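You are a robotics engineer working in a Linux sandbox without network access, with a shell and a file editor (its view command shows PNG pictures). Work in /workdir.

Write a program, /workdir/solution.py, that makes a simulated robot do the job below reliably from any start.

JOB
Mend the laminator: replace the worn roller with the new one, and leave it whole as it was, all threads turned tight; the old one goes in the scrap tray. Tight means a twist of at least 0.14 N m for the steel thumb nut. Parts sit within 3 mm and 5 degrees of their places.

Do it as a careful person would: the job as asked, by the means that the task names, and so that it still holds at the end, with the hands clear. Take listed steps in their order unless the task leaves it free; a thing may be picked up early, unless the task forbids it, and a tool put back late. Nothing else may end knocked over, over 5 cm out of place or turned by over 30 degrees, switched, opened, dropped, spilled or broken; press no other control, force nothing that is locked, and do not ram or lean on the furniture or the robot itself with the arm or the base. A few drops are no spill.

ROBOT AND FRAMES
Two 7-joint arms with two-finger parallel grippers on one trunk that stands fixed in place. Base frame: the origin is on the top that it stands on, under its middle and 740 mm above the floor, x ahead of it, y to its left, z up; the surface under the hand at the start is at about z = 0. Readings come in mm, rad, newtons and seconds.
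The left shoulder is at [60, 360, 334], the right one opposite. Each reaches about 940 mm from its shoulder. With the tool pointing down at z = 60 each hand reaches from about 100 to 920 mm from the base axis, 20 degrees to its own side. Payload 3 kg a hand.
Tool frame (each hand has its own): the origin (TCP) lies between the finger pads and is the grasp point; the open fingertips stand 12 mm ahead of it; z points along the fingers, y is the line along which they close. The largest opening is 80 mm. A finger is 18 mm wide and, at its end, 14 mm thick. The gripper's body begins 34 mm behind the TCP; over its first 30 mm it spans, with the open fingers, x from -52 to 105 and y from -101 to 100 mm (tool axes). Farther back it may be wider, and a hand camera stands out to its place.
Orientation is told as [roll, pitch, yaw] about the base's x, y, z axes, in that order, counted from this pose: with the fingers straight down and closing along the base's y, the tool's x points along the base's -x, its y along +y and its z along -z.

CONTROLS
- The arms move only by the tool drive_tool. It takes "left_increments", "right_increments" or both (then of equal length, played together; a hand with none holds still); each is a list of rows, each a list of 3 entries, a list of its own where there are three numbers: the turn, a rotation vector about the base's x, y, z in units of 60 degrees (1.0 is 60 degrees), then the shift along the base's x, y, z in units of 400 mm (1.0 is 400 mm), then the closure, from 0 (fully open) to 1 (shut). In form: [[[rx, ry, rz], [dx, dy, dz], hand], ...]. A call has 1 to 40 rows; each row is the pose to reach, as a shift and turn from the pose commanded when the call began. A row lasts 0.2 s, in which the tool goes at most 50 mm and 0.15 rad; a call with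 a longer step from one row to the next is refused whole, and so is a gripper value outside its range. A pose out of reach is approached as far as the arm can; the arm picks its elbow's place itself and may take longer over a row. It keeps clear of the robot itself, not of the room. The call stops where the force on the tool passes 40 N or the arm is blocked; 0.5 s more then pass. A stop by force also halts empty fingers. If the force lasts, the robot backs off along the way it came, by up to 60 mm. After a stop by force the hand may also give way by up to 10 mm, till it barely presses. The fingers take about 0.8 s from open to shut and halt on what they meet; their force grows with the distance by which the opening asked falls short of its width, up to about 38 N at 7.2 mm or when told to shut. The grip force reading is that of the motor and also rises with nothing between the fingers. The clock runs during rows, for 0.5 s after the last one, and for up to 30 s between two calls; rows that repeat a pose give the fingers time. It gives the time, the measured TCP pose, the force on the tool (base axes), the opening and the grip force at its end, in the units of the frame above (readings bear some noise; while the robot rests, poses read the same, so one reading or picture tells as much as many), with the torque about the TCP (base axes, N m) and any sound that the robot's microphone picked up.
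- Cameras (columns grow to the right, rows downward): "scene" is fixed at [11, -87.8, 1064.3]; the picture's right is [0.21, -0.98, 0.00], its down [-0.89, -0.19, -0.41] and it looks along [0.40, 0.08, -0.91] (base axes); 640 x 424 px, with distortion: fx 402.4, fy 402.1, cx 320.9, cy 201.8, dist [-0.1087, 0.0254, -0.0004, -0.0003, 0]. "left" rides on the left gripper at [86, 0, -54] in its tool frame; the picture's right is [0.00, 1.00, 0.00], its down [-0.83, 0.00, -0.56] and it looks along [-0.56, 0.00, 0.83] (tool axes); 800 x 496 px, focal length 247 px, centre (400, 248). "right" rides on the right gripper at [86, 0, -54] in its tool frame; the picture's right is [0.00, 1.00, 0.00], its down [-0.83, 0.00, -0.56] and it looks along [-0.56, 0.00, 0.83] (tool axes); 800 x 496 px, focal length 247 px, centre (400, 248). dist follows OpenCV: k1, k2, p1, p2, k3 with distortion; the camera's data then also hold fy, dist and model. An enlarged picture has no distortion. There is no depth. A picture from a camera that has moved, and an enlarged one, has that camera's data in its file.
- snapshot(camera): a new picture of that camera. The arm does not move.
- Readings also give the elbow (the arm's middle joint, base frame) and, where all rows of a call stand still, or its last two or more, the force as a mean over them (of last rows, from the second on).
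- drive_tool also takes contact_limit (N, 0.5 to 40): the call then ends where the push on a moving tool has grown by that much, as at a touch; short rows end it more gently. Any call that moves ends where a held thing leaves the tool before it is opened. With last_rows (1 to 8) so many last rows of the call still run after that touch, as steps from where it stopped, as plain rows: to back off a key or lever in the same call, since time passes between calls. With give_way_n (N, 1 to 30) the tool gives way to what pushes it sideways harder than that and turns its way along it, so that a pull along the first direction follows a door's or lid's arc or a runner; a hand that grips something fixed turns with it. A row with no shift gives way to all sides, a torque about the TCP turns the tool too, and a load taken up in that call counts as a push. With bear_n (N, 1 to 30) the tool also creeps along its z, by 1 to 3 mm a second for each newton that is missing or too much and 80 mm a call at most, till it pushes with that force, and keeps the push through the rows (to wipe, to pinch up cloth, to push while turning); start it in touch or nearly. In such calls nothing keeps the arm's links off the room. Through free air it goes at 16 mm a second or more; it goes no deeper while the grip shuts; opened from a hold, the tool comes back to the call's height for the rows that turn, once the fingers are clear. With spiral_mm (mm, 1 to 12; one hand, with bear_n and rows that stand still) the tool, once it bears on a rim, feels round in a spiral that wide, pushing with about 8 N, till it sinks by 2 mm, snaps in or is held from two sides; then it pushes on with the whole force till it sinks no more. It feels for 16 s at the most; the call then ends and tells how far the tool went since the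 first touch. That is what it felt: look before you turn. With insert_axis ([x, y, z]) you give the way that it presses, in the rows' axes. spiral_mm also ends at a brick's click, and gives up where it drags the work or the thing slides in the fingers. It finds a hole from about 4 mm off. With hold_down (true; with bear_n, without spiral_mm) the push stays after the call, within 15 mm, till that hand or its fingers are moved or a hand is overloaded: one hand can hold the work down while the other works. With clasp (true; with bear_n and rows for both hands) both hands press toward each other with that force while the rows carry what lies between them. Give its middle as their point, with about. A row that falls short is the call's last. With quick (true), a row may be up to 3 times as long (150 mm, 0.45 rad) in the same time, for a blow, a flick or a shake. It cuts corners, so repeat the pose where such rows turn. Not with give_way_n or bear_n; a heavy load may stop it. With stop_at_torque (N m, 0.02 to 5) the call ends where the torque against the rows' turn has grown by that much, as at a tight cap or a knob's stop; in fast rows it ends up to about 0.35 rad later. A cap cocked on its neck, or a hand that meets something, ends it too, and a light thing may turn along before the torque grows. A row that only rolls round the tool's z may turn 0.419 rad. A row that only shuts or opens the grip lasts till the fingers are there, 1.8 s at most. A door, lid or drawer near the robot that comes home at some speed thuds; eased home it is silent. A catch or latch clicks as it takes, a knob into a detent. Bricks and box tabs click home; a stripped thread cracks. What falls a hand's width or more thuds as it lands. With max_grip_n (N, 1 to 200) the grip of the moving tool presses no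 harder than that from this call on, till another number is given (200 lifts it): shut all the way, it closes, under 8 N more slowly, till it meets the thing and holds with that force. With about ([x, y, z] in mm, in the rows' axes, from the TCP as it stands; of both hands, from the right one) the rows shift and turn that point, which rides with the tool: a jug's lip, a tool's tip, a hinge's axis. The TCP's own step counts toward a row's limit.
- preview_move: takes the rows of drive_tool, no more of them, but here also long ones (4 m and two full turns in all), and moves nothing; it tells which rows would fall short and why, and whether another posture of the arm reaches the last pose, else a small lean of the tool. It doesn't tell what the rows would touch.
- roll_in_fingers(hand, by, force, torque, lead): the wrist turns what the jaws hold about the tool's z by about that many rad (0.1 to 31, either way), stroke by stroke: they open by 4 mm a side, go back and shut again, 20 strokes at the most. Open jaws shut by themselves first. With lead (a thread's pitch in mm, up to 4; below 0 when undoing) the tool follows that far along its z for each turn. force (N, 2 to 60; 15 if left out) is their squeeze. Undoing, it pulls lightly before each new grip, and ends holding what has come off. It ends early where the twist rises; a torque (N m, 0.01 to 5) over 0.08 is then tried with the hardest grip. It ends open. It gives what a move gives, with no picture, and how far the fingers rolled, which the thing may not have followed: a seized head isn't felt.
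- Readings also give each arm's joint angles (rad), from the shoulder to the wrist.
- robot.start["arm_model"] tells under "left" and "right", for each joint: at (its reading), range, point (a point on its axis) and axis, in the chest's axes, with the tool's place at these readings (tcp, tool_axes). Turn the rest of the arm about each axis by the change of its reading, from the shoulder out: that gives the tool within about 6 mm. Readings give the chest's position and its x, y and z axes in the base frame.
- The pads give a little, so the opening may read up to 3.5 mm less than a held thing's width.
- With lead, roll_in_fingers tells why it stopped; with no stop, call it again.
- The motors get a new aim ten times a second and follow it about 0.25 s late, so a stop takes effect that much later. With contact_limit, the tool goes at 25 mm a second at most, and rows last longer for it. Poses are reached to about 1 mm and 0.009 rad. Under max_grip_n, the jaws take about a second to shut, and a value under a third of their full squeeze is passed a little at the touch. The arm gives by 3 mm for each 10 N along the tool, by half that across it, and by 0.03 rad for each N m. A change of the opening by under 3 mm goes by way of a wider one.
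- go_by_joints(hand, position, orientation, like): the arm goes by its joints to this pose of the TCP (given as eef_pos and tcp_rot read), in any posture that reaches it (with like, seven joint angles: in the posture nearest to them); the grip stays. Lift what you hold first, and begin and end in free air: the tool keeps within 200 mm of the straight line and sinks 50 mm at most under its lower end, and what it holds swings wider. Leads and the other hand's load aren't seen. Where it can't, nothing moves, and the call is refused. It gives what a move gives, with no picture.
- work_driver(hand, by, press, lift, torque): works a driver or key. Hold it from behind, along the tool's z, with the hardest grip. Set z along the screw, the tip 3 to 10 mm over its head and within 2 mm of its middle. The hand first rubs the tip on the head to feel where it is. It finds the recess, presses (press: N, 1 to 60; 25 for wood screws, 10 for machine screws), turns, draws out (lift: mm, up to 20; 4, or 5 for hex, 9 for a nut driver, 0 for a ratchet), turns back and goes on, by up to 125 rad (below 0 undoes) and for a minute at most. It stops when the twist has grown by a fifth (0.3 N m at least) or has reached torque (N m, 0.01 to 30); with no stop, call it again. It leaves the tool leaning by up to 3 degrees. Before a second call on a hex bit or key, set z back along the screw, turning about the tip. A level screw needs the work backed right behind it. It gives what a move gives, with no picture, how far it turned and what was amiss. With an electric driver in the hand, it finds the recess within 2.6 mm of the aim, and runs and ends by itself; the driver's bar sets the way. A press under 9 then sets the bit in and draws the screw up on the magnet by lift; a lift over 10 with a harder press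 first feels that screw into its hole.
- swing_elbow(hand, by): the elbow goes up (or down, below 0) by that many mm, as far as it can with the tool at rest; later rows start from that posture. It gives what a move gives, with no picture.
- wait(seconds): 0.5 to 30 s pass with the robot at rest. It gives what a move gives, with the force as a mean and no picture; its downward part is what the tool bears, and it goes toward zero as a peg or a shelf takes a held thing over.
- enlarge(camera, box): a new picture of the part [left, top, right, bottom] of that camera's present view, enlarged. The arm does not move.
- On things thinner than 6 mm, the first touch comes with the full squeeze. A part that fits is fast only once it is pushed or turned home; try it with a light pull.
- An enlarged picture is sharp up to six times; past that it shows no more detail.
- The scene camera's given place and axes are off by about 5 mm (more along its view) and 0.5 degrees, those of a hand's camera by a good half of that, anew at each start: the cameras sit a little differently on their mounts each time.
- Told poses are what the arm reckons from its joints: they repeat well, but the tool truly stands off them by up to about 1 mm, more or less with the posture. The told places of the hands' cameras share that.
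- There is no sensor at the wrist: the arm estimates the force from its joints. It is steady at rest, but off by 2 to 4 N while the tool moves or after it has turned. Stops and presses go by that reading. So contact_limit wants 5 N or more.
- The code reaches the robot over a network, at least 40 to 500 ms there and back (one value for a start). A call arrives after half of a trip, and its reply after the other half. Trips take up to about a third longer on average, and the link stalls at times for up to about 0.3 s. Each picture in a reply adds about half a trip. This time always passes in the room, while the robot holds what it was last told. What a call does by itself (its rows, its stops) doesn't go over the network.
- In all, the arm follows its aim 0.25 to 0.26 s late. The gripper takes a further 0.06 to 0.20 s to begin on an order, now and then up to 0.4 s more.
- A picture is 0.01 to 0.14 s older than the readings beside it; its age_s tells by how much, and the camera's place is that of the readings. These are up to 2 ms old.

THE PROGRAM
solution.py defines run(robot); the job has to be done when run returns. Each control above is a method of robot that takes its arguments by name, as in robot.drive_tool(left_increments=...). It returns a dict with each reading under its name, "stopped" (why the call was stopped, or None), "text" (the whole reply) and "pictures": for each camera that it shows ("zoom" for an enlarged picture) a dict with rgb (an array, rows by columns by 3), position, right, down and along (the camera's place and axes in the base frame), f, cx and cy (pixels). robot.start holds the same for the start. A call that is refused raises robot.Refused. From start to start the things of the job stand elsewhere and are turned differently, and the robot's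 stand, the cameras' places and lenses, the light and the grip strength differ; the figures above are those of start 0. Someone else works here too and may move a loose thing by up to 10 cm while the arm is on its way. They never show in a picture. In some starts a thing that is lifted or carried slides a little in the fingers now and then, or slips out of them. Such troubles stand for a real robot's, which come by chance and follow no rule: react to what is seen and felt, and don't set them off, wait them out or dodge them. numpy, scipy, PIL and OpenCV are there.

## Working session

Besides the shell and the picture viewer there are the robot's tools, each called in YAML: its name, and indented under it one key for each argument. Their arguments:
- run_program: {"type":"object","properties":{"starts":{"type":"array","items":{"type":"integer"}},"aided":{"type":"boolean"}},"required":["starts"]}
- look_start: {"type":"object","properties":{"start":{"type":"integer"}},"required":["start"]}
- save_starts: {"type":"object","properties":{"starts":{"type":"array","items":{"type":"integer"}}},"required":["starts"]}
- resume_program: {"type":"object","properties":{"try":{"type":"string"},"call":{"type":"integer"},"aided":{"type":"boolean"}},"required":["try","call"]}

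Start 0 reads:
clock: 0.0
left_eef_pos: [673.3, 113.7, 407.1]
left_tcp_rot: [0.0, 0.002, 0.0]
left_ft_force: [0.0, 0.0, 0.0]
left_wrist_torque: [0.0, 0.0, 0.0]
left_width: 79.9
left_finger_force: 0.0
left_joint angles: [0.276, 0.332, 0.131, 1.433, -0.042, 1.381, 0.407]
left_elbow: [231.2, 301.0, 606.1]
right_eef_pos: [513.3, -369.0, 410.1]
right_tcp_rot: [0.0, 0.0, -0.002]
right_ft_force: [0.0, 0.0, 0.0]
right_wrist_torque: [0.0, 0.0, 0.0]
right_width: 79.9
right_finger_force: 0.0
right_joint angles: [-0.016, -0.333, -0.003, 2.224, 0.0, 1.25, -0.017]
right_elbow: [35.0, -360.1, 659.9]
chest position: [-0.1, -0.1, 333.9]
chest axes: [[1.0, 0.0, 0.0], [0.0, 1.0, 0.0], [0.0, 0.0, 1.0]]
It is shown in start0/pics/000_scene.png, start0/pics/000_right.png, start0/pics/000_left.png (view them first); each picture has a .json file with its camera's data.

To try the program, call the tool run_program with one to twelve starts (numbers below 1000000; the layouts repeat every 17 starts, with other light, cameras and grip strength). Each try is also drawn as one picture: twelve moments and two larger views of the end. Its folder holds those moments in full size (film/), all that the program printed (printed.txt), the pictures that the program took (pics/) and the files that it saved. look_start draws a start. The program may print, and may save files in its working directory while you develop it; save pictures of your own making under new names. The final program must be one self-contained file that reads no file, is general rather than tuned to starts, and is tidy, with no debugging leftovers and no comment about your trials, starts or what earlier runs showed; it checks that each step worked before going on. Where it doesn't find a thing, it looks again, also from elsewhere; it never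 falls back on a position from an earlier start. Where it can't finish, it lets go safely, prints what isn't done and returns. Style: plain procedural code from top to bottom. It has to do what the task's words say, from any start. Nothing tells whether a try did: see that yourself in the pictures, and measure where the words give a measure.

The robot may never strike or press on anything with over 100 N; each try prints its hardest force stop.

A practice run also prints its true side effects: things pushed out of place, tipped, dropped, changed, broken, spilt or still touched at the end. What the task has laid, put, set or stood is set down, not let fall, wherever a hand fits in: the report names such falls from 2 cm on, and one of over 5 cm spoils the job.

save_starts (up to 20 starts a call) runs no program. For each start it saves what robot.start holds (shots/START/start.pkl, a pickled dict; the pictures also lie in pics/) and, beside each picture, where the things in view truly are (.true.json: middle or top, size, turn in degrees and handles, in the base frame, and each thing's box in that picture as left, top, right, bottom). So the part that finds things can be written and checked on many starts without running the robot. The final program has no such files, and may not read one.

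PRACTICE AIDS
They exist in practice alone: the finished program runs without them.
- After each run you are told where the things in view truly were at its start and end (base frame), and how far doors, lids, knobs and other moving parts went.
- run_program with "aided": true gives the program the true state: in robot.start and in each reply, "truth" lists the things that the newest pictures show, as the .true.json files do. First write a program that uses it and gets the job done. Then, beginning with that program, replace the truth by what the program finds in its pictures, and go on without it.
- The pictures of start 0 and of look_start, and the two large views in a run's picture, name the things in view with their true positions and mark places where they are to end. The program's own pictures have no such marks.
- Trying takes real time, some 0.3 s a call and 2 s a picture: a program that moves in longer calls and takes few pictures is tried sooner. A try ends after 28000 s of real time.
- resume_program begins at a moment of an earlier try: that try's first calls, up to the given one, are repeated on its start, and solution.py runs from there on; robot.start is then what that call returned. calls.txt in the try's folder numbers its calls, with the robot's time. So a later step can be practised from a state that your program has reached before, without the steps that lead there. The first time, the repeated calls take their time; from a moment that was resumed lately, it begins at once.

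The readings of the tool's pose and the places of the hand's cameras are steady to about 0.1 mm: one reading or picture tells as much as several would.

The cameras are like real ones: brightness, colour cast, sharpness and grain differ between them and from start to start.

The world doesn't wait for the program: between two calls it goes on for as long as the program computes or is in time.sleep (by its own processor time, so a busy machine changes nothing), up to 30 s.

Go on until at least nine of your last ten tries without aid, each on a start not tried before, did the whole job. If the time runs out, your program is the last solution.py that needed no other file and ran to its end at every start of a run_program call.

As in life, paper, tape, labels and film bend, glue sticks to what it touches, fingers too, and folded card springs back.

```bash
cd /workdir; ls -laR . | head -50; cat start0/pics/*.json; nproc; free -g; python3 -c "import cv2, scipy, numpy, sys; print(cv2.__version__, scipy.__version__, numpy.__version__, sys.version)"
```

```text
.:
total 16
drwxr-xr-x  4 agent agent 4096 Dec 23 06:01 .
drwxr-xr-x 22 root  root  4096 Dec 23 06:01 ..
drwxr-xr-x  2 agent agent 4096 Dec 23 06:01 pics
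drwxr-xr-x  3 agent agent 4096 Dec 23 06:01 start0

./pics:
total 8
drwxr-xr-x 2 agent agent 4096 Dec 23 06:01 .
drwxr-xr-x 4 agent agent 4096 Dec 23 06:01 ..

./start0:
total 12
drwxr-xr-x 3 agent agent 4096 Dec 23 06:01 .
drwxr-xr-x 4 agent agent 4096 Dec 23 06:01 ..
drwxr-xr-x 2 agent agent 4096 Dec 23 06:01 pics

./start0/pics:
total 1188
drwxr-xr-x 2 agent agent   4096 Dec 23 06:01 .
drwxr-xr-x 3 agent agent   4096 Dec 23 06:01 ..
-rw-r--r-- 1 agent agent    192 Jan  1  1970 000_left.json
-rw-r--r-- 1 agent agent 416187 Jan  1  1970 000_left.png
-rw-r--r-- 1 agent agent    193 Jan  1  1970 000_right.json
-rw-r--r-- 1 agent agent 380653 Jan  1  1970 000_right.png
-rw-r--r-- 1 agent agent    275 Jan  1  1970 000_scene.json
-rw-r--r-- 1 agent agent 396183 Jan  1  1970 000_scene.png
{"position": [587.2, 113.8, 461.0], "right": [-0.0015, 1.0, 0.0002], "down": [0.8276, 0.0012, 0.5613], "along": [0.5613, 0.0011, -0.8276], "f": 247.2, "cx": 400.0, "cy": 248.0, "age_s": 0.047}{"position": [425.9, -368.9, 465.1], "right": [-0.0002, 1.0, 0.0012], "down": [0.8267, -0.0005, 0.5626], "along": [0.5626, 0.001, -0.8267], "f": 247.2, "cx": 400.0, "cy": 248.0, "age_s": 0.048}{"position": [11.0, -87.8, 1064.3], "right": [0.2071, -0.9783, 0.0], "down": [-0.8927, -0.1889, -0.4092], "along": [0.4004, 0.0847, -0.9124], "f": 402.4, "cx": 320.9, "cy": 201.8, "fy": 402.1, "dist": [-0.1087, 0.0254, -0.0004, -0.0003, 0], "model": "radial", "age_s": 0.026}2
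               total        used        free      shared  buff/cache   available
Mem:               3           0           3           0           0           3
Swap:              0           0           0
4.12.0 1.16.1 2.3.5 3.13.15 (main, Aug  5 2026, 12:25:43) [GCC 15.3.0]
```

View /workdir/start0/pics/000_scene.png

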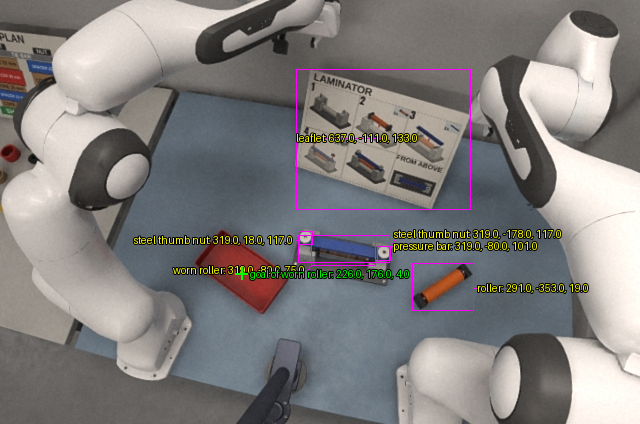

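View /workdir/start0/pics/000_right.png

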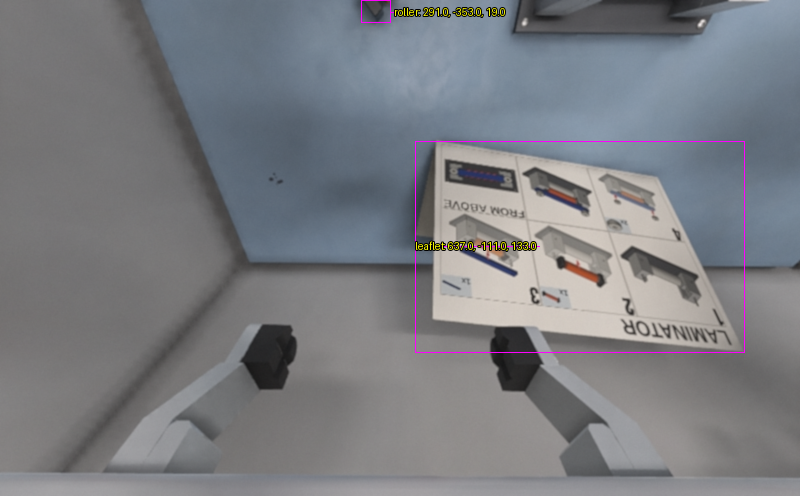

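View /workdir/start0/pics/000_left.png

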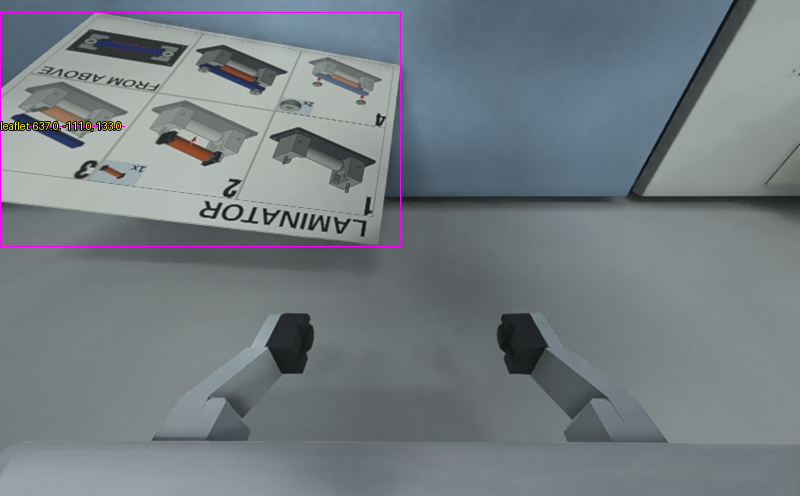

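save_starts:
  starts: [0,1,2,3,4,5,6,7,8,9,10,11,12,13,14,15,16]

```text
shots/0: start.pkl, pics/000_scene.true.json, pics/000_right.true.json, pics/000_left.true.json
shots/1: start.pkl, pics/000_scene.true.json, pics/000_right.true.json, pics/000_left.true.json
shots/2: start.pkl, pics/000_scene.true.json, pics/000_right.true.json, pics/000_left.true.json
shots/3: start.pkl, pics/000_scene.true.json, pics/000_right.true.json, pics/000_left.true.json
shots/4: start.pkl, pics/000_scene.true.json, pics/000_right.true.json, pics/000_left.true.json
shots/5: start.pkl, pics/000_scene.true.json, pics/000_right.true.json, pics/000_left.true.json
shots/6: start.pkl, pics/000_scene.true.json, pics/000_right.true.json, pics/000_left.true.json
shots/7: start.pkl, pics/000_scene.true.json, pics/000_right.true.json, pics/000_left.true.json
shots/8: start.pkl, pics/000_scene.true.json, pics/000_right.true.json, pics/000_left.true.json
shots/9: start.pkl, pics/000_scene.true.json, pics/000_right.true.json, pics/000_left.true.json
shots/10: start.pkl, pics/000_scene.true.json, pics/000_right.true.json, pics/000_left.true.json
shots/11: start.pkl, pics/000_scene.true.json, pics/000_right.true.json, pics/000_left.true.json
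shots/12: start.pkl, pics/000_scene.true.json, pics/000_right.true.json, pics/000_left.true.json
shots/13: start.pkl, pics/000_scene.true.json, pics/000_right.true.json, pics/000_left.true.json
shots/14: start.pkl, pics/000_scene.true.json, pics/000_right.true.json, pics/000_left.true.json
shots/15: start.pkl, pics/000_scene.true.json, pics/000_right.true.json, pics/000_left.true.json
shots/16: start.pkl, pics/000_scene.true.json, pics/000_right.true.json, pics/000_left.true.json
```

```bash
cd /workdir; ls shots/0 shots/0/pics; cat shots/0/pics/000_scene.true.json; echo; python3 -c "
import pickle
d=pickle.load(open('shots/0/start.pkl','rb'))
for k,v in d.items():
    if k=='pictures':
        for c,p in v.items():
            print(c,{a:(b if a!='rgb' else b.shape) for a,b in p.items()})
    else: print(k,repr(v))
"
python3 -c "
import cv2,numpy as np,pickle
ims=[]
for s in range(17):
    d=pickle.load(open(f'shots/{s}/start.pkl','rb'))
    im=d['pictures']['scene']['rgb'][:,:,::-1].copy()
    cv2.putText(im,str(s),(10,30),0,1,(0,255,255),2)
    ims.append(im)
ims.append(ims[0]*0)
import os;os.makedirs('v',exist_ok=True)
for k in range(3):
    a=ims[k*6:k*6+6]
    cv2.imwrite(f'v/all{k}.png',np.vstack([np.hstack(a[:3]),np.hstack(a[3:])]))
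"
```

```text
shots/0:
pics
start.pkl

shots/0/pics:
000_left.json
000_left.png
000_left.true.json
000_right.json
000_right.png
000_right.true.json
000_scene.json
000_scene.png
000_scene.true.json
{"time_s": 0.0, "things": [{"name": "roller", "centre": [291.0, -353.0, 19.0], "size": [164.0, 38.0, 38.0], "yaw": -47.0, "tilt": 0, "foot_top_z": [0.0, 38.0], "box": [412, 263, 473, 310]}, {"name": "pressure bar", "centre": [319.0, -80.0, 101.0], "size": [226.0, 26.0, 14.0], "yaw": -90.0, "tilt": 0, "foot_top_z": [94.0, 108.0], "box": [298, 235, 389, 262]}, {"name": "steel thumb nut", "centre": [319.0, 18.0, 117.0], "size": [30.0, 30.0, 17.0], "yaw": -90.0, "tilt": 0, "foot_top_z": [108.0, 125.0], "box": [299, 231, 312, 244]}, {"name": "steel thumb nut", "centre": [319.0, -178.0, 117.0], "size": [30.0, 30.0, 17.0], "yaw": -90.0, "tilt": 0, "foot_top_z": [108.0, 125.0], "box": [377, 246, 390, 260]}, {"name": "worn roller", "centre": [319.0, -80.0, 75.0], "size": [164.0, 38.0, 38.0], "yaw": -90.0, "tilt": 0, "foot_top_z": [56.0, 94.0], "box": [311, 235, 375, 265]}, {"name": "scrap", "top": [226.0, 176.0, 4.0], "size": [224.0, 114.0], "yaw": -113.0}, {"name": "leaflet", "centre": [637.0, -111.0, 133.0], "size": [420.0, 193.0, 265.0], "yaw": -98.0, "tilt": 0, "foot_top_z": [0.0, 265.0], "box": [296, 69, 470, 209]}]}
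stopped None
text 'clock: 0.0\nleft_eef_pos: [673.3, 113.7, 407.1]\nleft_tcp_rot: [0.0, 0.002, 0.0]\nleft_ft_force: [0.0, 0.0, 0.0]\nleft_wrist_torque: [0.0, 0.0, 0.0]\nleft_width: 79.9\nleft_finger_force: 0.0\nleft_joint angles: [0.276, 0.332, 0.131, 1.433, -0.042, 1.381, 0.407]\nleft_elbow: [231.2, 301.0, 606.1]\nright_eef_pos: [513.3, -369.0, 410.1]\nright_tcp_rot: [0.0, 0.0, -0.002]\nright_ft_force: [0.0, 0.0, 0.0]\nright_wrist_torque: [0.0, 0.0, 0.0]\nright_width: 79.9\nright_finger_force: 0.0\nright_joint angles: [-0.016, -0.333, -0.003, 2.224, 0.0, 1.25, -0.017]\nright_elbow: [35.0, -360.1, 659.9]\nchest position: [-0.1, -0.1, 333.9]\nchest axes: [[1.0, 0.0, 0.0], [0.0, 1.0, 0.0], [0.0, 0.0, 1.0]]'
clock 0.0
left_eef_pos [673.3, 113.7, 407.1]
left_tcp_rot [0.0, 0.002, 0.0]
left_ft_force [0.0, 0.0, 0.0]
left_wrist_torque [0.0, 0.0, 0.0]
left_width 79.9
left_finger_force 0.0
left_joint angles [0.276, 0.332, 0.131, 1.433, -0.042, 1.381, 0.407]
left_elbow [231.2, 301.0, 606.1]
right_eef_pos [513.3, -369.0, 410.1]
right_tcp_rot [0.0, 0.0, -0.002]
right_ft_force [0.0, 0.0, 0.0]
right_wrist_torque [0.0, 0.0, 0.0]
right_width 79.9
right_finger_force 0.0
right_joint angles [-0.016, -0.333, -0.003, 2.224, 0.0, 1.25, -0.017]
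right_elbow [35.0, -360.1, 659.9]
chest position [-0.1, -0.1, 333.9]
chest axes [[1.0, 0.0, 0.0], [0.0, 1.0, 0.0], [0.0, 0.0, 1.0]]
scene {'position': array([  11. ,  -87.8, 1064.3]), 'right': array([ 0.2071, -0.9783,  0.    ]), 'down': array([-0.8927, -0.1889, -0.4092]), 'along': array([ 0.4004,  0.0847, -0.9124]), 'f': 402.4, 'cx': 320.9, 'cy': 201.8, 'fy': 402.1, 'dist': array([-0.1087,  0.0254, -0.0004, -0.0003,  0.    ]), 'model': 'radial', 'age_s': 0.026, 'rgb': (424, 640, 3)}
right {'position': array([ 425.9, -368.9,  465.1]), 'right': array([-2.0e-04,  1.0e+00,  1.2e-03]), 'down': array([ 8.267e-01, -5.000e-04,  5.626e-01]), 'along': array([ 0.5626,  0.001 , -0.8267]), 'f': 247.2, 'cx': 400.0, 'cy': 248.0, 'age_s': 0.048, 'rgb': (496, 800, 3)}
left {'position': array([587.2, 113.8, 461. ]), 'right': array([-1.5e-03,  1.0e+00,  2.0e-04]), 'down': array([0.8276, 0.0012, 0.5613]), 'along': array([ 0.5613,  0.0011, -0.8276]), 'f': 247.2, 'cx': 400.0, 'cy': 248.0, 'age_s': 0.047, 'rgb': (496, 800, 3)}
arm_model {'left': {'at': [0.27541, 0.33196, 0.1302, 1.43204, -0.04241, 1.38108, 0.40736], 'range': [[-2.86234, 2.86234], [-1.72788, 1.72788], [-2.86234, 2.86234], [0.10472, 3.03687], [-2.86234, 2.86234], [-0.57596, 3.12414], [-3.64774, 2.07694]], 'point': [[60.0, 360.0, 0.0], [60.0, 360.0, 0.0], [159.1, 332.0, 298.8], [230.6, 300.7, 272.1], [592.6, 148.6, 280.4], [592.6, 148.6, 280.4], [673.4, 113.7, 173.3]], 'axis': [[0.0, 0.0, -1.0], [0.2719, 0.9623, 0.0], [-0.3136, 0.0886, -0.9454], [0.3878, 0.9208, -0.0423], [-0.9018, 0.3885, 0.1892], [0.3955, 0.9185, -0.0007], [0.0009, 0.0003, 1.0]], 'slides': [False, False, False, False, False, False, False], 'tcp': [673.3, 113.7, 73.3], 'tool_axes': [[-1.0, -0.0007, 0.0009], [-0.0007, 1.0, -0.0003], [-0.0009, -0.0003, -1.0]]}, 'right':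 {'at': [-0.01606, -0.33301, -0.00349, 2.22425, -0.00035, 1.25018, -0.01833], 'range': [[-2.86234, 2.86234], [-1.72788, 1.72788], [-2.86234, 2.86234], [0.10472, 3.03687], [-2.86234, 2.86234], [-0.57596, 3.12414], [-3.64774, 2.07694]], 'point': [[60.0, -360.0, 0.0], [60.0, -360.0, 0.0], [-43.3, -358.3, 298.7], [34.7, -359.9, 325.6], [425.0, -367.4, 283.0], [425.0, -367.4, 283.0], [513.1, -369.0, 176.1]], 'axis': [[0.0, 0.0, 1.0], [0.016, 0.9999, 0.0], [-0.3269, 0.0052, 0.9451], [0.0193, 0.9998, 0.0011], [0.949, -0.0179, -0.3149], [0.0192, 0.9998, 0.0008], [0.0004, 0.0008, -1.0]], 'slides': [False, False, False, False, False, False, False], 'tcp': [513.1, -368.9, 76.1], 'tool_axes': [[-1.0, 0.0009, -0.0004], [0.0009, 1.0, 0.0008], [0.0004, 0.0008, -1.0]]}}
```

View /workdir/v/all0.png

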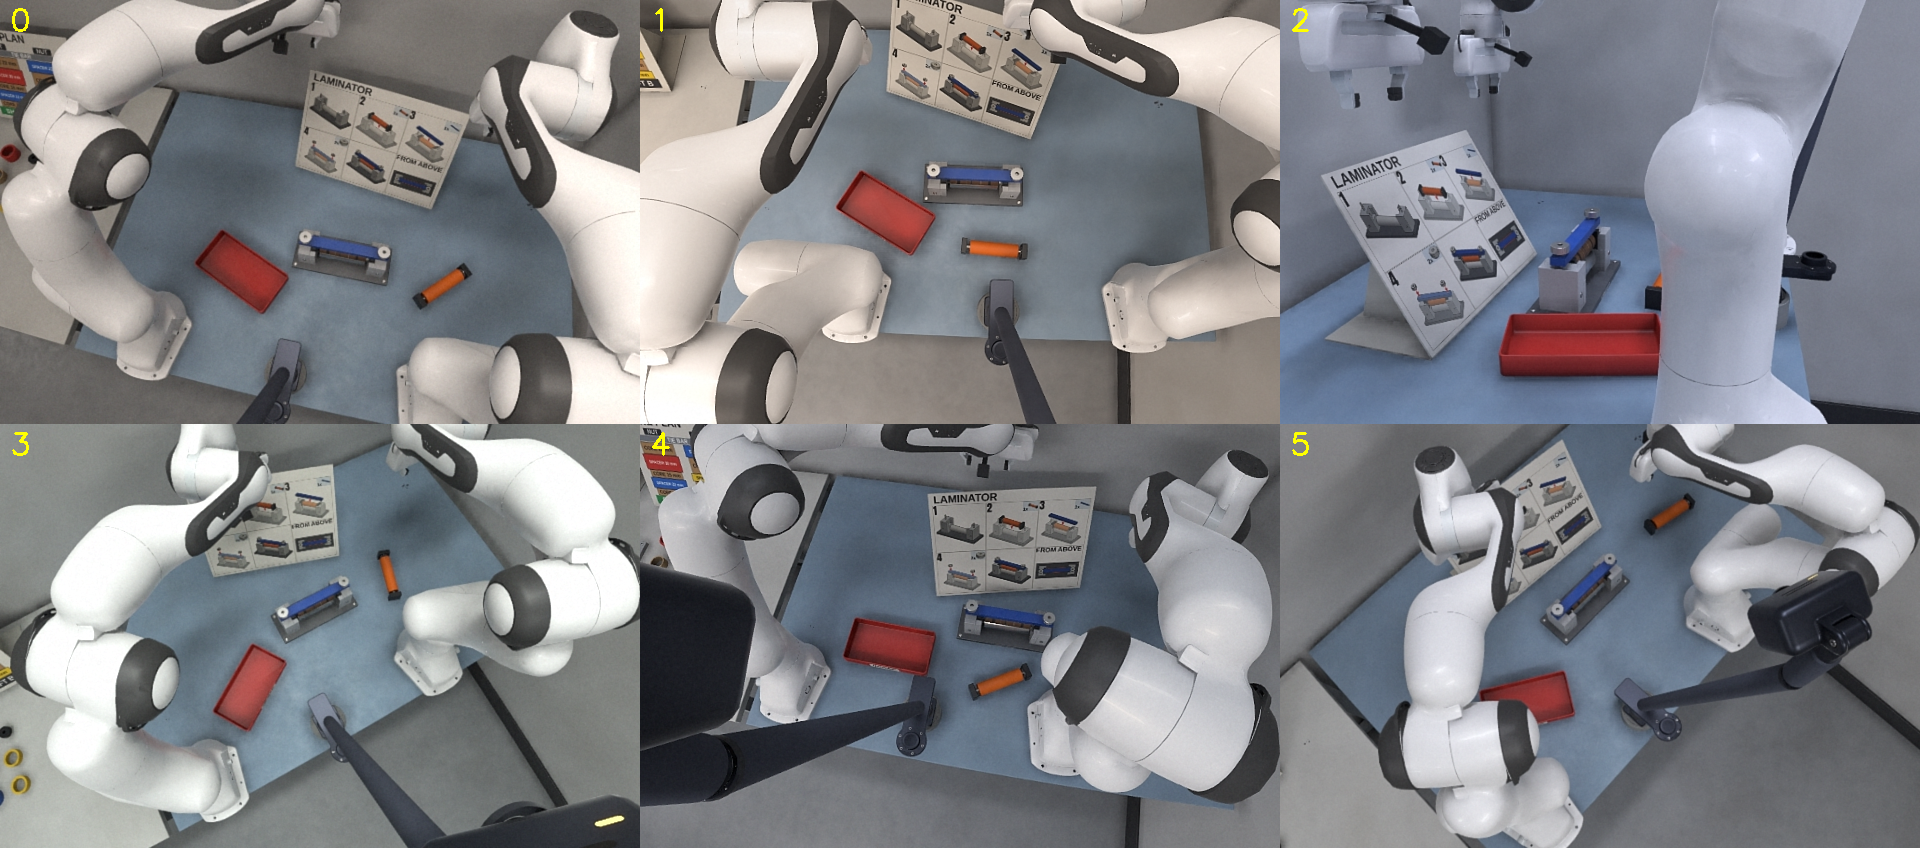

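View /workdir/v/all1.png

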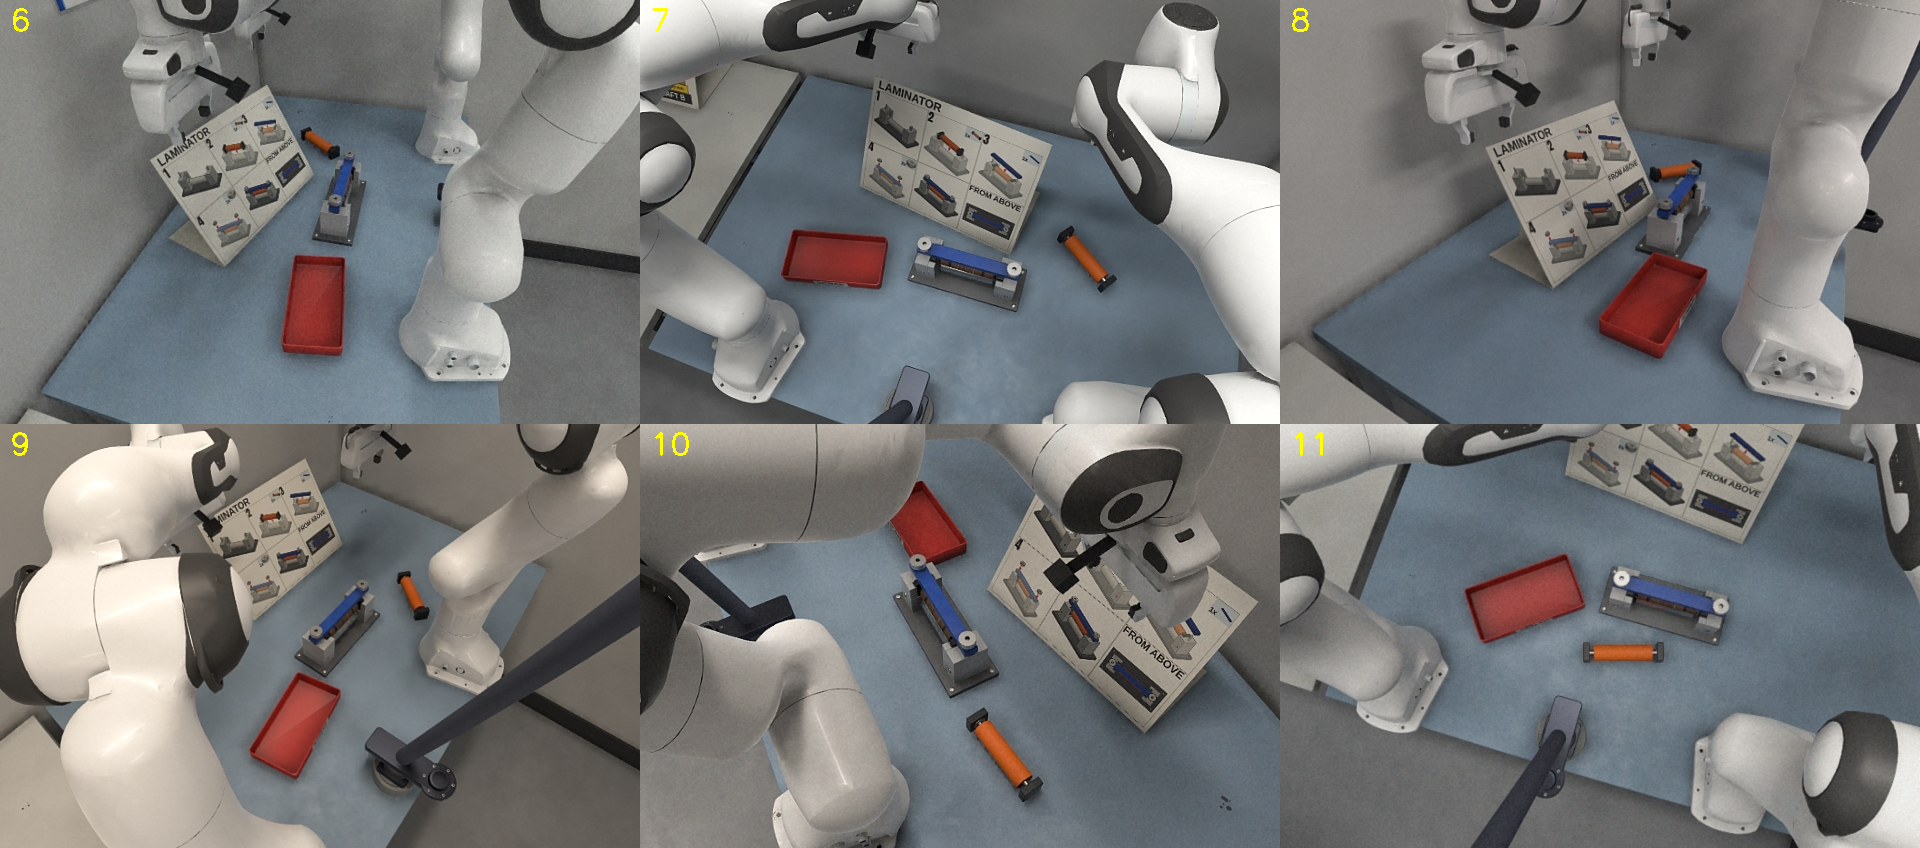

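View /workdir/v/all2.png

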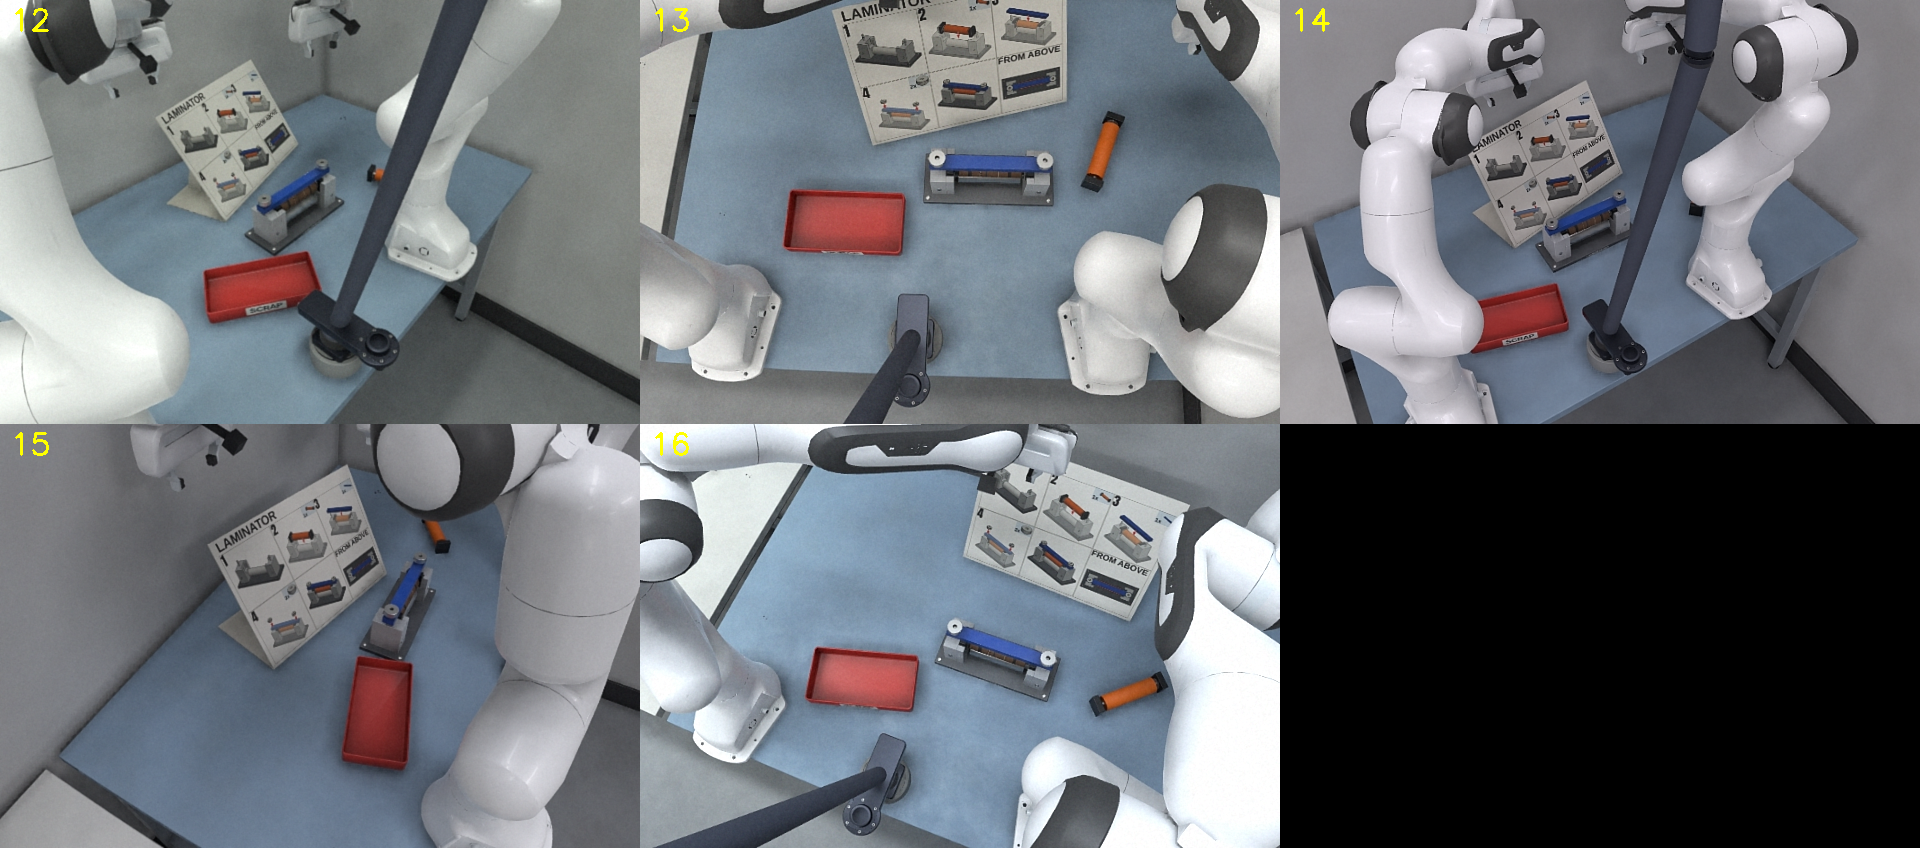

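```bash
cd /workdir; python3 -c "
import json,pickle,numpy as np
np.set_printoptions(suppress=True,precision=2)
for s in range(17):
    d=pickle.load(open(f'shots/{s}/start.pkl','rb'))
    T={}
    for c in ['scene','left','right']:
        for t in json.load(open(f'shots/{s}/pics/000_{c}.true.json'))['things']:
            T[(t['name'],tuple(t.get('centre',t.get('top'))))]=t
    print(s,'L',d['left_eef_pos'],d['left_tcp_rot'],'R',d['right_eef_pos'],d['right_tcp_rot'],d['chest position'],'cam',d['pictures']['scene']['position'],d['pictures']['scene']['f'],d['pictures']['left']['f'])
    print('    ','; '.join(f\"{k[0][:8]} {[int(x) for x in k[1]]} y{int(t['yaw'])} {[int(x) for x in t['size']]}\" for k,t in T.items()))
"

```

```text
0 L [673.3, 113.7, 407.1] [0.0, 0.002, 0.0] R [513.3, -369.0, 410.1] [0.0, 0.0, -0.002] [-0.1, -0.1, 333.9] cam [  11.   -87.8 1064.3] 402.4 247.2
     roller [291, -353, 19] y-47 [164, 38, 38]; pressure [319, -80, 101] y-90 [226, 26, 14]; steel th [319, 18, 117] y-90 [30, 30, 17]; steel th [319, -178, 117] y-90 [30, 30, 17]; worn rol [319, -80, 75] y-90 [164, 38, 38]; scrap [226, 176, 4] y-113 [224, 114]; leaflet [637, -111, 133] y-98 [420, 193, 265]
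1 L [421.7, 360.3, 399.8] [0.0, 0.0, -0.002] R [555.9, -65.9, 328.4] [0.0, 0.0, -0.002] [0.1, -0.0, 334.1] cam [  43.    95.9 1050.3] 413.3 247.2
     roller [152, 13, 19] y87 [164, 38, 38]; pressure [319, 70, 101] y-90 [226, 26, 14]; steel th [319, 168, 117] y-90 [30, 30, 17]; steel th [319, -28, 117] y-90 [30, 30, 17]; worn rol [319, 70, 75] y-90 [164, 38, 38]; scrap [233, 291, 4] y-119 [224, 114]; leaflet [608, 91, 133] y-107 [420, 193, 265]; scrap tr [233, 291, 18] y-119 [230, 120, 35]
2 L [508.4, 243.6, 376.0] [0.0, 0.0, 0.0] R [591.1, -242.9, 342.0] [0.0, 0.0, -0.003] [0.0, -0.1, 333.9] cam [ 54.  845.6 436. ] 541.2 247.2
     roller [162, -67, 19] y85 [164, 38, 38]; pressure [319, -30, 101] y-90 [226, 26, 14]; steel th [319, 68, 117] y-90 [30, 30, 17]; steel th [319, -128, 117] y-90 [30, 30, 17]; worn rol [319, -30, 75] y-90 [164, 38, 38]; scrap [249, 176, 4] y16 [224, 114]; leaflet [549, 42, 133] y-90 [420, 193, 265]
3 L [558.2, -45.6, 327.7] [-0.004, -0.002, 0.002] R [415.9, -486.7, 366.4] [0.0, 0.0, 0.0] [0.1, 0.0, 333.9] cam [ -28.3   34.4 1066.8] 356.4 247.2
     roller [305, -397, 19] y162 [164, 38, 38]; pressure [319, -130, 101] y-90 [226, 26, 14]; steel th [319, -32, 117] y-90 [30, 30, 17]; steel th [319, -228, 117] y-90 [30, 30, 17]; worn rol [319, -130, 75] y-90 [164, 38, 38]; scrap [198, 149, 4] y-56 [224, 114]; leaflet [607, -126, 133] y-108 [420, 193, 265]
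4 L [555.0, -68.6, 319.6] [0.0, 0.002, 0.0] R [375.7, -491.9, 306.1] [0.0, -0.002, 0.0] [0.0, 0.2, 334.0] cam [-137.4 -133.  1019.9] 390.1 247.2
     roller [113, -184, 19] y-59 [164, 38, 38]; pressure [269, -180, 101] y-90 [226, 26, 14]; steel th [269, -82, 117] y-90 [30, 30, 17]; steel th [269, -278, 117] y-90 [30, 30, 17]; worn rol [269, -180, 75] y-90 [164, 38, 38]; scrap [159, 122, 4] y-91 [224, 114]; leaflet [479, -152, 133] y-76 [420, 193, 265]
5 L [483.9, 38.0, 381.5] [0.0, 0.0, 0.002] R [323.8, -407.4, 352.5] [0.0, 0.002, 0.0] [-0.0, 0.0, 334.1] cam [-101.   256.2 1407.3] 541.2 247.2
     roller [324, -496, 19] y79 [164, 38, 38]; pressure [319, -130, 101] y-90 [226, 26, 14]; steel th [319, -32, 117] y-90 [30, 30, 17]; steel th [319, -228, 117] y-90 [30, 30, 17]; worn rol [319, -130, 75] y-90 [164, 38, 38]; scrap [228, 185, 4] y-123 [224, 114]; leaflet [557, -131, 133] y-94 [420, 193, 265]
6 L [531.4, 300.1, 406.4] [0.0, 0.0, -0.002] R [640.5, -270.2, 351.4] [0.0, 0.0, 0.0] [-0.2, 0.1, 334.2] cam [191.  797.8 722.6] 382.4 247.2
     roller [449, -271, 19] y-38 [164, 38, 38]; pressure [319, 20, 101] y-90 [226, 26, 14]; steel th [319, 118, 117] y-90 [30, 30, 17]; steel th [319, -78, 117] y-90 [30, 30, 17]; worn rol [319, 20, 75] y-90 [164, 38, 38]; scrap [314, 338, 4] y-81 [224, 114]; leaflet [583, 58, 133] y-107 [420, 193, 265]
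7 L [594.9, 217.8, 394.1] [0.0, 0.0, 0.0] R [493.6, -251.8, 382.3] [0.002, 0.002, -0.002] [0.0, 0.0, 334.0] cam [ -36.  -116.2 1041.8] 467.9 247.2
     roller [434, -286, 19] y51 [164, 38, 38]; pressure [319, -30, 101] y-90 [226, 26, 14]; steel th [319, 68, 117] y-90 [30, 30, 17]; steel th [319, -128, 117] y-90 [30, 30, 17]; worn rol [319, -30, 75] y-90 [164, 38, 38]; scrap [261, 275, 4] y-78 [224, 114]; leaflet [526, 80, 133] y-100 [420, 193, 265]
8 L [561.6, 413.6, 321.5] [-0.002, 0.0, 0.002] R [480.1, -73.5, 373.6] [0.001, -0.002, -0.002] [0.0, 0.1, 333.9] cam [ 81.1 906.  539. ] 414.1 247.2
     roller [422, -224, 19] y-130 [164, 38, 38]; pressure [319, 70, 101] y-90 [226, 26, 14]; steel th [319, 168, 117] y-90 [30, 30, 17]; steel th [319, -28, 117] y-90 [30, 30, 17]; worn rol [319, 70, 75] y-90 [164, 38, 38]; scrap [261, 347, 4] y-93 [224, 114]; leaflet [524, 178, 133] y-98 [420, 193, 265]; scrap tr [261, 347, 18] y-93 [230, 120, 35]
9 L [589.7, -46.4, 331.4] [0.0, 0.0, 0.0] R [434.4, -501.5, 345.6] [0.0, 0.002, 0.0] [-0.1, -0.2, 334.1] cam [-40.3 303.1 855.9] 389.6 247.2
     roller [228, -471, 19] y140 [164, 38, 38]; pressure [319, -230, 101] y-90 [226, 26, 14]; steel th [319, -132, 117] y-90 [30, 30, 17]; steel th [319, -328, 117] y-90 [30, 30, 17]; worn rol [319, -230, 75] y-90 [164, 38, 38]; scrap [240, 42, 4] y-79 [224, 114]; leaflet [633, -337, 133] y-91 [420, 193, 265]
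10 L [556.9, 56.2, 333.3] [0.0, 0.0, 0.0] R [444.8, -375.1, 364.6] [0.0, 0.0, 0.0] [-0.3, 0.2, 333.9] cam [  87.  -649.1  868.7] 522.0 247.2
     roller [295, -401, 19] y-83 [164, 38, 38]; pressure [319, -130, 101] y-90 [226, 26, 14]; steel th [319, -32, 117] y-90 [30, 30, 17]; steel th [319, -228, 117] y-90 [30, 30, 17]; worn rol [319, -130, 75] y-90 [164, 38, 38]; scrap [403, 151, 4] y-90 [224, 114]; leaflet [588, -259, 133] y-78 [420, 193, 265]; scrap tr [403, 151, 18] y-90 [230, 120, 35]
11 L [521.6, 87.8, 347.8] [0.002, 0.0, -0.002] R [532.9, -400.8, 400.1] [0.0, 0.0, 0.0] [-0.1, 0.1, 334.1] cam [  42.9  -71.5 1121.3] 541.2 247.2
     roller [197, -73, 19] y106 [164, 38, 38]; pressure [319, -130, 101] y-90 [226, 26, 14]; steel th [319, -32, 117] y-90 [30, 30, 17]; steel th [319, -228, 117] y-90 [30, 30, 17]; worn rol [319, -130, 75] y-90 [164, 38, 38]; scrap [250, 155, 4] y-54 [224, 114]; leaflet [620, -61, 133] y-97 [420, 193, 265]; scrap tr [250, 155, 18] y-54 [230, 120, 35]
12 L [607.5, -37.4, 346.4] [0.0, 0.0, -0.003] R [428.7, -455.6, 358.5] [0.002, 0.0, -0.002] [-0.0, 0.2, 333.9] cam [-256.8  335.4  681.2] 417.3 247.2
     roller [212, -525, 19] y18 [164, 38, 38]; pressure [319, -230, 101] y-90 [226, 26, 14]; steel th [319, -132, 117] y-90 [30, 30, 17]; steel th [319, -328, 117] y-90 [30, 30, 17]; worn rol [319, -230, 75] y-90 [164, 38, 38]; scrap [213, -13, 4] y-124 [224, 114]; leaflet [602, -276, 133] y-73 [420, 193, 265]
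13 L [527.7, 22.6, 362.5] [0.0, 0.0, 0.0] R [453.2, -496.1, 302.0] [0.0, 0.0, -0.002] [0.1, -0.1, 334.1] cam [ -28.2  -95.6 1055.2] 541.2 247.2
     roller [382, -363, 19] y-20 [164, 38, 38]; pressure [319, -130, 101] y-90 [226, 26, 14]; steel th [319, -32, 117] y-90 [30, 30, 17]; steel th [319, -228, 117] y-90 [30, 30, 17]; worn rol [319, -130, 75] y-90 [164, 38, 38]; scrap [219, 150, 4] y-91 [224, 114]; leaflet [537, -66, 133] y-75 [420, 193, 265]
14 L [622.4, -73.7, 305.8] [0.0, 0.0, -0.002] R [460.5, -429.6, 401.2] [0.0, 0.0, 0.0] [-0.1, -0.0, 334.1] cam [-532.9  339.1 1091.4] 541.2 247.2
     roller [298, -491, 19] y135 [164, 38, 38]; pressure [319, -130, 101] y-90 [226, 26, 14]; steel th [319, -32, 117] y-90 [30, 30, 17]; steel th [319, -228, 117] y-90 [30, 30, 17]; worn rol [319, -130, 75] y-90 [164, 38, 38]; scrap [184, 143, 4] y-105 [224, 114]; leaflet [536, -130, 133] y-75 [420, 193, 265]
15 L [663.8, 180.7, 408.8] [0.0, 0.0, 0.0] R [509.0, -289.3, 324.1] [0.0, 0.0, 0.0] [0.2, 0.1, 333.9] cam [169.3 687.8 759.4] 431.4 247.2
     roller [341, -396, 19] y-58 [164, 38, 38]; pressure [319, -30, 101] y-90 [226, 26, 14]; steel th [319, 68, 117] y-90 [30, 30, 17]; steel th [319, -128, 117] y-90 [30, 30, 17]; worn rol [319, -30, 75] y-90 [164, 38, 38]; scrap [268, 236, 4] y-73 [224, 114]; leaflet [551, 10, 133] y-105 [420, 193, 265]
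16 L [513.2, -53.6, 397.9] [0.0, 0.0, 0.0] R [425.4, -447.1, 336.1] [0.0, 0.0, -0.003] [-0.1, 0.0, 334.0] cam [ -34.3 -180.4 1065.9] 507.0 247.2
     roller [340, -419, 19] y-50 [164, 38, 38]; pressure [319, -130, 101] y-90 [226, 26, 14]; steel th [319, -32, 117] y-90 [30, 30, 17]; steel th [319, -228, 117] y-90 [30, 30, 17]; worn rol [319, -130, 75] y-90 [164, 38, 38]; scrap [175, 128, 4] y-75 [224, 114]; leaflet [623, -182, 133] y-94 [420, 193, 265]
```

```bash
cd /workdir; cat > lib0.py <<'EOF'
import numpy as np, cv2, pickle
from scipy.spatial.transform import Rotation as Rot
np.set_printoptions(suppress=True, precision=2, linewidth=160)
DOWN = np.diag([-1.0, 1.0, -1.0])
S = {}
def note(r):
    for k, v in r.items():
        if k.startswith(('left_', 'right_')): S[k] = v
    return r
def pose(h):
    return np.array(S[h + '_eef_pos'], float), Rot.from_euler('xyz', S[h + '_tcp_rot'])
def go(robot, h, p=None, rpy=None, grip=None, step=40, rstep=0.13, **kw):
    p0, R0 = pose(h)
    p = p0 if p is None else np.array(p, float)
    R = R0 if rpy is None else Rot.from_euler('xyz', rpy, degrees=True)
    if grip is not None: S[h + 'g'] = grip
    g = S.get(h + 'g', 0.0)
    d = p - p0; w = (R * R0.inv()).as_rotvec()
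    n = int(max(1, np.ceil(np.linalg.norm(d) / step), np.ceil(np.linalg.norm(w) / rstep)))
    rows = [[(w * k / n / (np.pi / 3)).tolist(), (d * k / n / 400).tolist(), g] for k in range(1, n + 1)]
    r = note(robot.drive_tool(**{h + '_increments': rows}, **kw))
    print('go', h, p, '->', S[h + '_eef_pos'], S[h + '_tcp_rot'], 'F', S[h + '_ft_force'], 'w', S[h + '_width'], S[h + '_finger_force'], r['stopped'], 't', r['clock'])
    return r
def proj(c, P):
    d = np.asarray(P, float) - c['position']
    z = d @ c['along']
    return np.stack([c['cx'] + c['f'] * (d @ c['right']) / z, c['cy'] + c['f'] * (d @ c['down']) / z], -1)
def zoom(robot, cam, c, P, rad):
    u = proj(c, P); r = rad * c['f'] / np.linalg.norm(np.array(P) - c['position'])
    box = [int(max(0, u[0] - r)), int(max(0, u[1] - r * .62)), int(min(c['rgb'].shape[1], u[0] + r)), int(min(c['rgb'].shape[0], u[1] + r * .62))]
    return robot.enlarge(camera=cam, box=box)
EOF
cat lib0.py > solution.py; cat >> solution.py <<'EOF'
def run(robot):
    note(robot.start)
    r = robot.enlarge(camera='scene', box=[290, 60, 480, 215]); print(r['text']); print(r.keys()); print({k:(v if k!='rgb' else v.shape) for k,v in r['pictures']['zoom'].items()})
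    r = robot.enlarge(camera='scene', box=[280, 215, 400, 295])
    r = go(robot, 'left', [400, 350, 380], [0,0,0]); print(r['text']); print(r['pictures'].keys())
    r = go(robot, 'right', [420, -150, 400], [0,0,0])
    r = robot.snapshot(camera='right'); print(r['text'])
    c = r['pictures']['right']
    r = zoom(robot, 'right', c, [620,-111,133], 260); print({k:(v if k!='rgb' else v.shape) for k,v in r['pictures']['zoom'].items()})
    r = go(robot, 'right', [300, -80, 260], [0,0,0])
    c = robot.snapshot(camera='right')['pictures']['right']
    zoom(robot, 'right', c, [319,-80,80], 160)
    zoom(robot, 'right', c, [319,-178,100], 60)
    r = go(robot, 'right', [260, -130, 130], [0,-25,0])
    c = robot.snapshot(camera='right')['pictures']['right']
    zoom(robot, 'right', c, [319,-80,80], 160)
    zoom(robot, 'right', c, [319,-168,90], 60)
    r = go(robot, 'right', [260, -130, 250], [0,0,0])
    r = go(robot, 'right', [291, -353, 140], [0,0,0])
    c = robot.snapshot(camera='right')['pictures']['right']
    zoom(robot, 'right', c, [291,-353,19], 120)
EOF
```

```text
(no output)
```

run_program:
  starts: [0]
  aided: true

```text
start 0: the program ran to its end; ended at 13 s after 18 calls; force stops 0; side effects: none; picture: runs/002_start0/film.png
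truly, at the start (base frame, mm): roller middle [291.0, -353.0, 19.0], turned -47.0 degrees; pressure bar middle [319.0, -80.0, 101.0], turned -90.0 degrees; steel thumb nut middle [319.0, 18.0, 117.0], turned -90.0 degrees; steel thumb nut middle [319.0, -178.0, 117.0], turned -90.0 degrees; worn roller middle [319.0, -80.0, 75.0], turned -90.0 degrees; scrap top [226.0, 176.0, 4.0], turned -113.0 degrees; leaflet middle [637.0, -111.0, 133.0], turned -98.0 degrees
truly, at the end (base frame, mm): roller middle [291.0, -353.0, 19.0], turned -47.0 degrees; pressure bar middle [319.0, -80.0, 101.0], turned -90.0 degrees; steel thumb nut middle [319.0, 18.0, 117.0], turned -90.0 degrees; steel thumb nut middle [319.0, -178.0, 117.0], turned -90.0 degrees; worn roller middle [319.0, -80.0, 75.0], turned -90.0 degrees; scrap top [226.0, 176.0, 4.0], turned -113.0 degrees; leaflet middle [637.0, -111.0, 133.0], turned -98.0 degrees; scrap tray middle [226.0, 176.0, 18.0], turned -113.0 degrees
2.64 times; it has an f, cx and cy of its own
dict_keys(['stopped', 'text', '2.64 times; it has an f, cx and cy of its own', 'truth', 'pictures'])
{'position': array([  11. ,  -87.8, 1064.3]), 'right': array([ 0.21, -0.98,  0.  ]), 'down': array([-0.89, -0.19, -0.41]), 'along': array([ 0.4 ,  0.08, -0.91]), 'f': 1064.2, 'cx': 144.4, 'cy': 386.8, 'age_s': 0.036, 'rgb': (422, 640, 3)}
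go left [400. 350. 380.] -> [399.9, 349.7, 380.0] [-0.004, -0.002, 0.0] F [0.7, 1.9, 0.4] w 79.9 0.1 None t 3.0
clock: 3.0
left_eef_pos: [399.9, 349.7, 380.0]
left_tcp_rot: [-0.004, -0.002, 0.0]
left_ft_force: [0.7, 1.9, 0.4]
left_wrist_torque: [-0.24, 0.09, 0.14]
left_width: 79.9
left_finger_force: 0.1
left_joint angles: [0.101, -0.696, -0.061, 2.587, -0.038, 1.248, 0.066]
left_elbow: [-77.9, 378.9, 628.9]
right_eef_pos: [513.4, -368.8, 410.0]
right_tcp_rot: [0.002, 0.0, 0.0]
right_ft_force: [0.5, -0.3, -1.4]
right_wrist_torque: [0.08, 0.06, -0.1]
right_width: 79.9
right_finger_force: 0.0
right_joint angles: [-0.016, -0.333, -0.003, 2.224, 0.0, 1.25, -0.017]
right_elbow: [35.0, -360.1, 659.9]
left joints allow a turn about the tool's z of: [4.712, -3.142]
chest position: [-0.1, -0.1, 333.9]
chest axes: [[1.0, 0.0001, 0.0], [-0.0001, 1.0, 0.0], [0.0, 0.0, 1.0]]
dict_keys([])
go right [ 420. -150.  400.] -> [419.3, -149.8, 400.0] [0.0, 0.0, -0.002] F [-0.1, 0.2, -1.2] w 79.9 0.0 None t 4.9
taken
{'position': array([ 332.3, -150.2,  454.9]), 'right': array([-0.,  1.,  0.]), 'down': array([ 0.83, -0.  ,  0.56]), 'along': array([ 0.56,  0.  , -0.83]), 'f': 668.2, 'cx': 340.5, 'cy': 160.2, 'age_s': 0.05, 'rgb': (496, 800, 3)}
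go right [300. -80. 260.] -> [300.1, -80.2, 259.6] [-0.002, -0.002, -0.002] F [-1.6, 0.2, -3.4] w 79.9 0.1 None t 6.9
go right [ 260. -130.  130.] -> [260.8, -129.8, 130.3] [-0.001, -0.436, 0.002] F [0.0, 0.5, -0.3] w 79.9 0.0 None t 9.1
go right [ 260. -130.  250.] -> [258.7, -129.9, 250.0] [0.0, 0.002, 0.005] F [-1.0, 0.0, -2.4] w 79.9 0.1 None t 11.2
go right [ 291. -353.  140.] -> [278.7, -246.1, 193.7] [-0.003, 0.003, 0.0] F [-2.1, -0.2, -1.2] w 79.9 0.0 None t 13.0
```

```bash
cd /workdir; ls runs/002_start0 runs/002_start0/pics; cat runs/002_start0/calls.txt
```

```text
runs/002_start0:
calls.txt
film
film.png
pics
printed.txt
solution.py

runs/002_start0/pics:
000_left.json
000_left.png
000_right.json
000_right.png
000_scene.json
000_scene.png
001_zoom.json
001_zoom.png
002_zoom.json
002_zoom.png
005_right.json
005_right.png
007_zoom.json
007_zoom.png
009_right.json
009_right.png
010_zoom.json
010_zoom.png
011_zoom.json
011_zoom.png
013_right.json
013_right.png
014_zoom.json
014_zoom.png
015_zoom.json
015_zoom.png
019_right.json
019_right.png
020_zoom.json
020_zoom.png
1 0.1 s enlarge
2 0.3 s enlarge
3 3.0 s drive_tool
4 4.9 s drive_tool
5 5.0 s snapshot
6 5.2 s enlarge
7 6.9 s drive_tool
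8 7.0 s snapshot
9 7.2 s enlarge
10 7.3 s enlarge
11 9.1 s drive_tool
12 9.3 s snapshot
13 9.4 s enlarge
14 9.6 s enlarge
15 11.2 s drive_tool
16 13.0 s drive_tool
17 13.2 s snapshot
18 13.3 s enlarge
```

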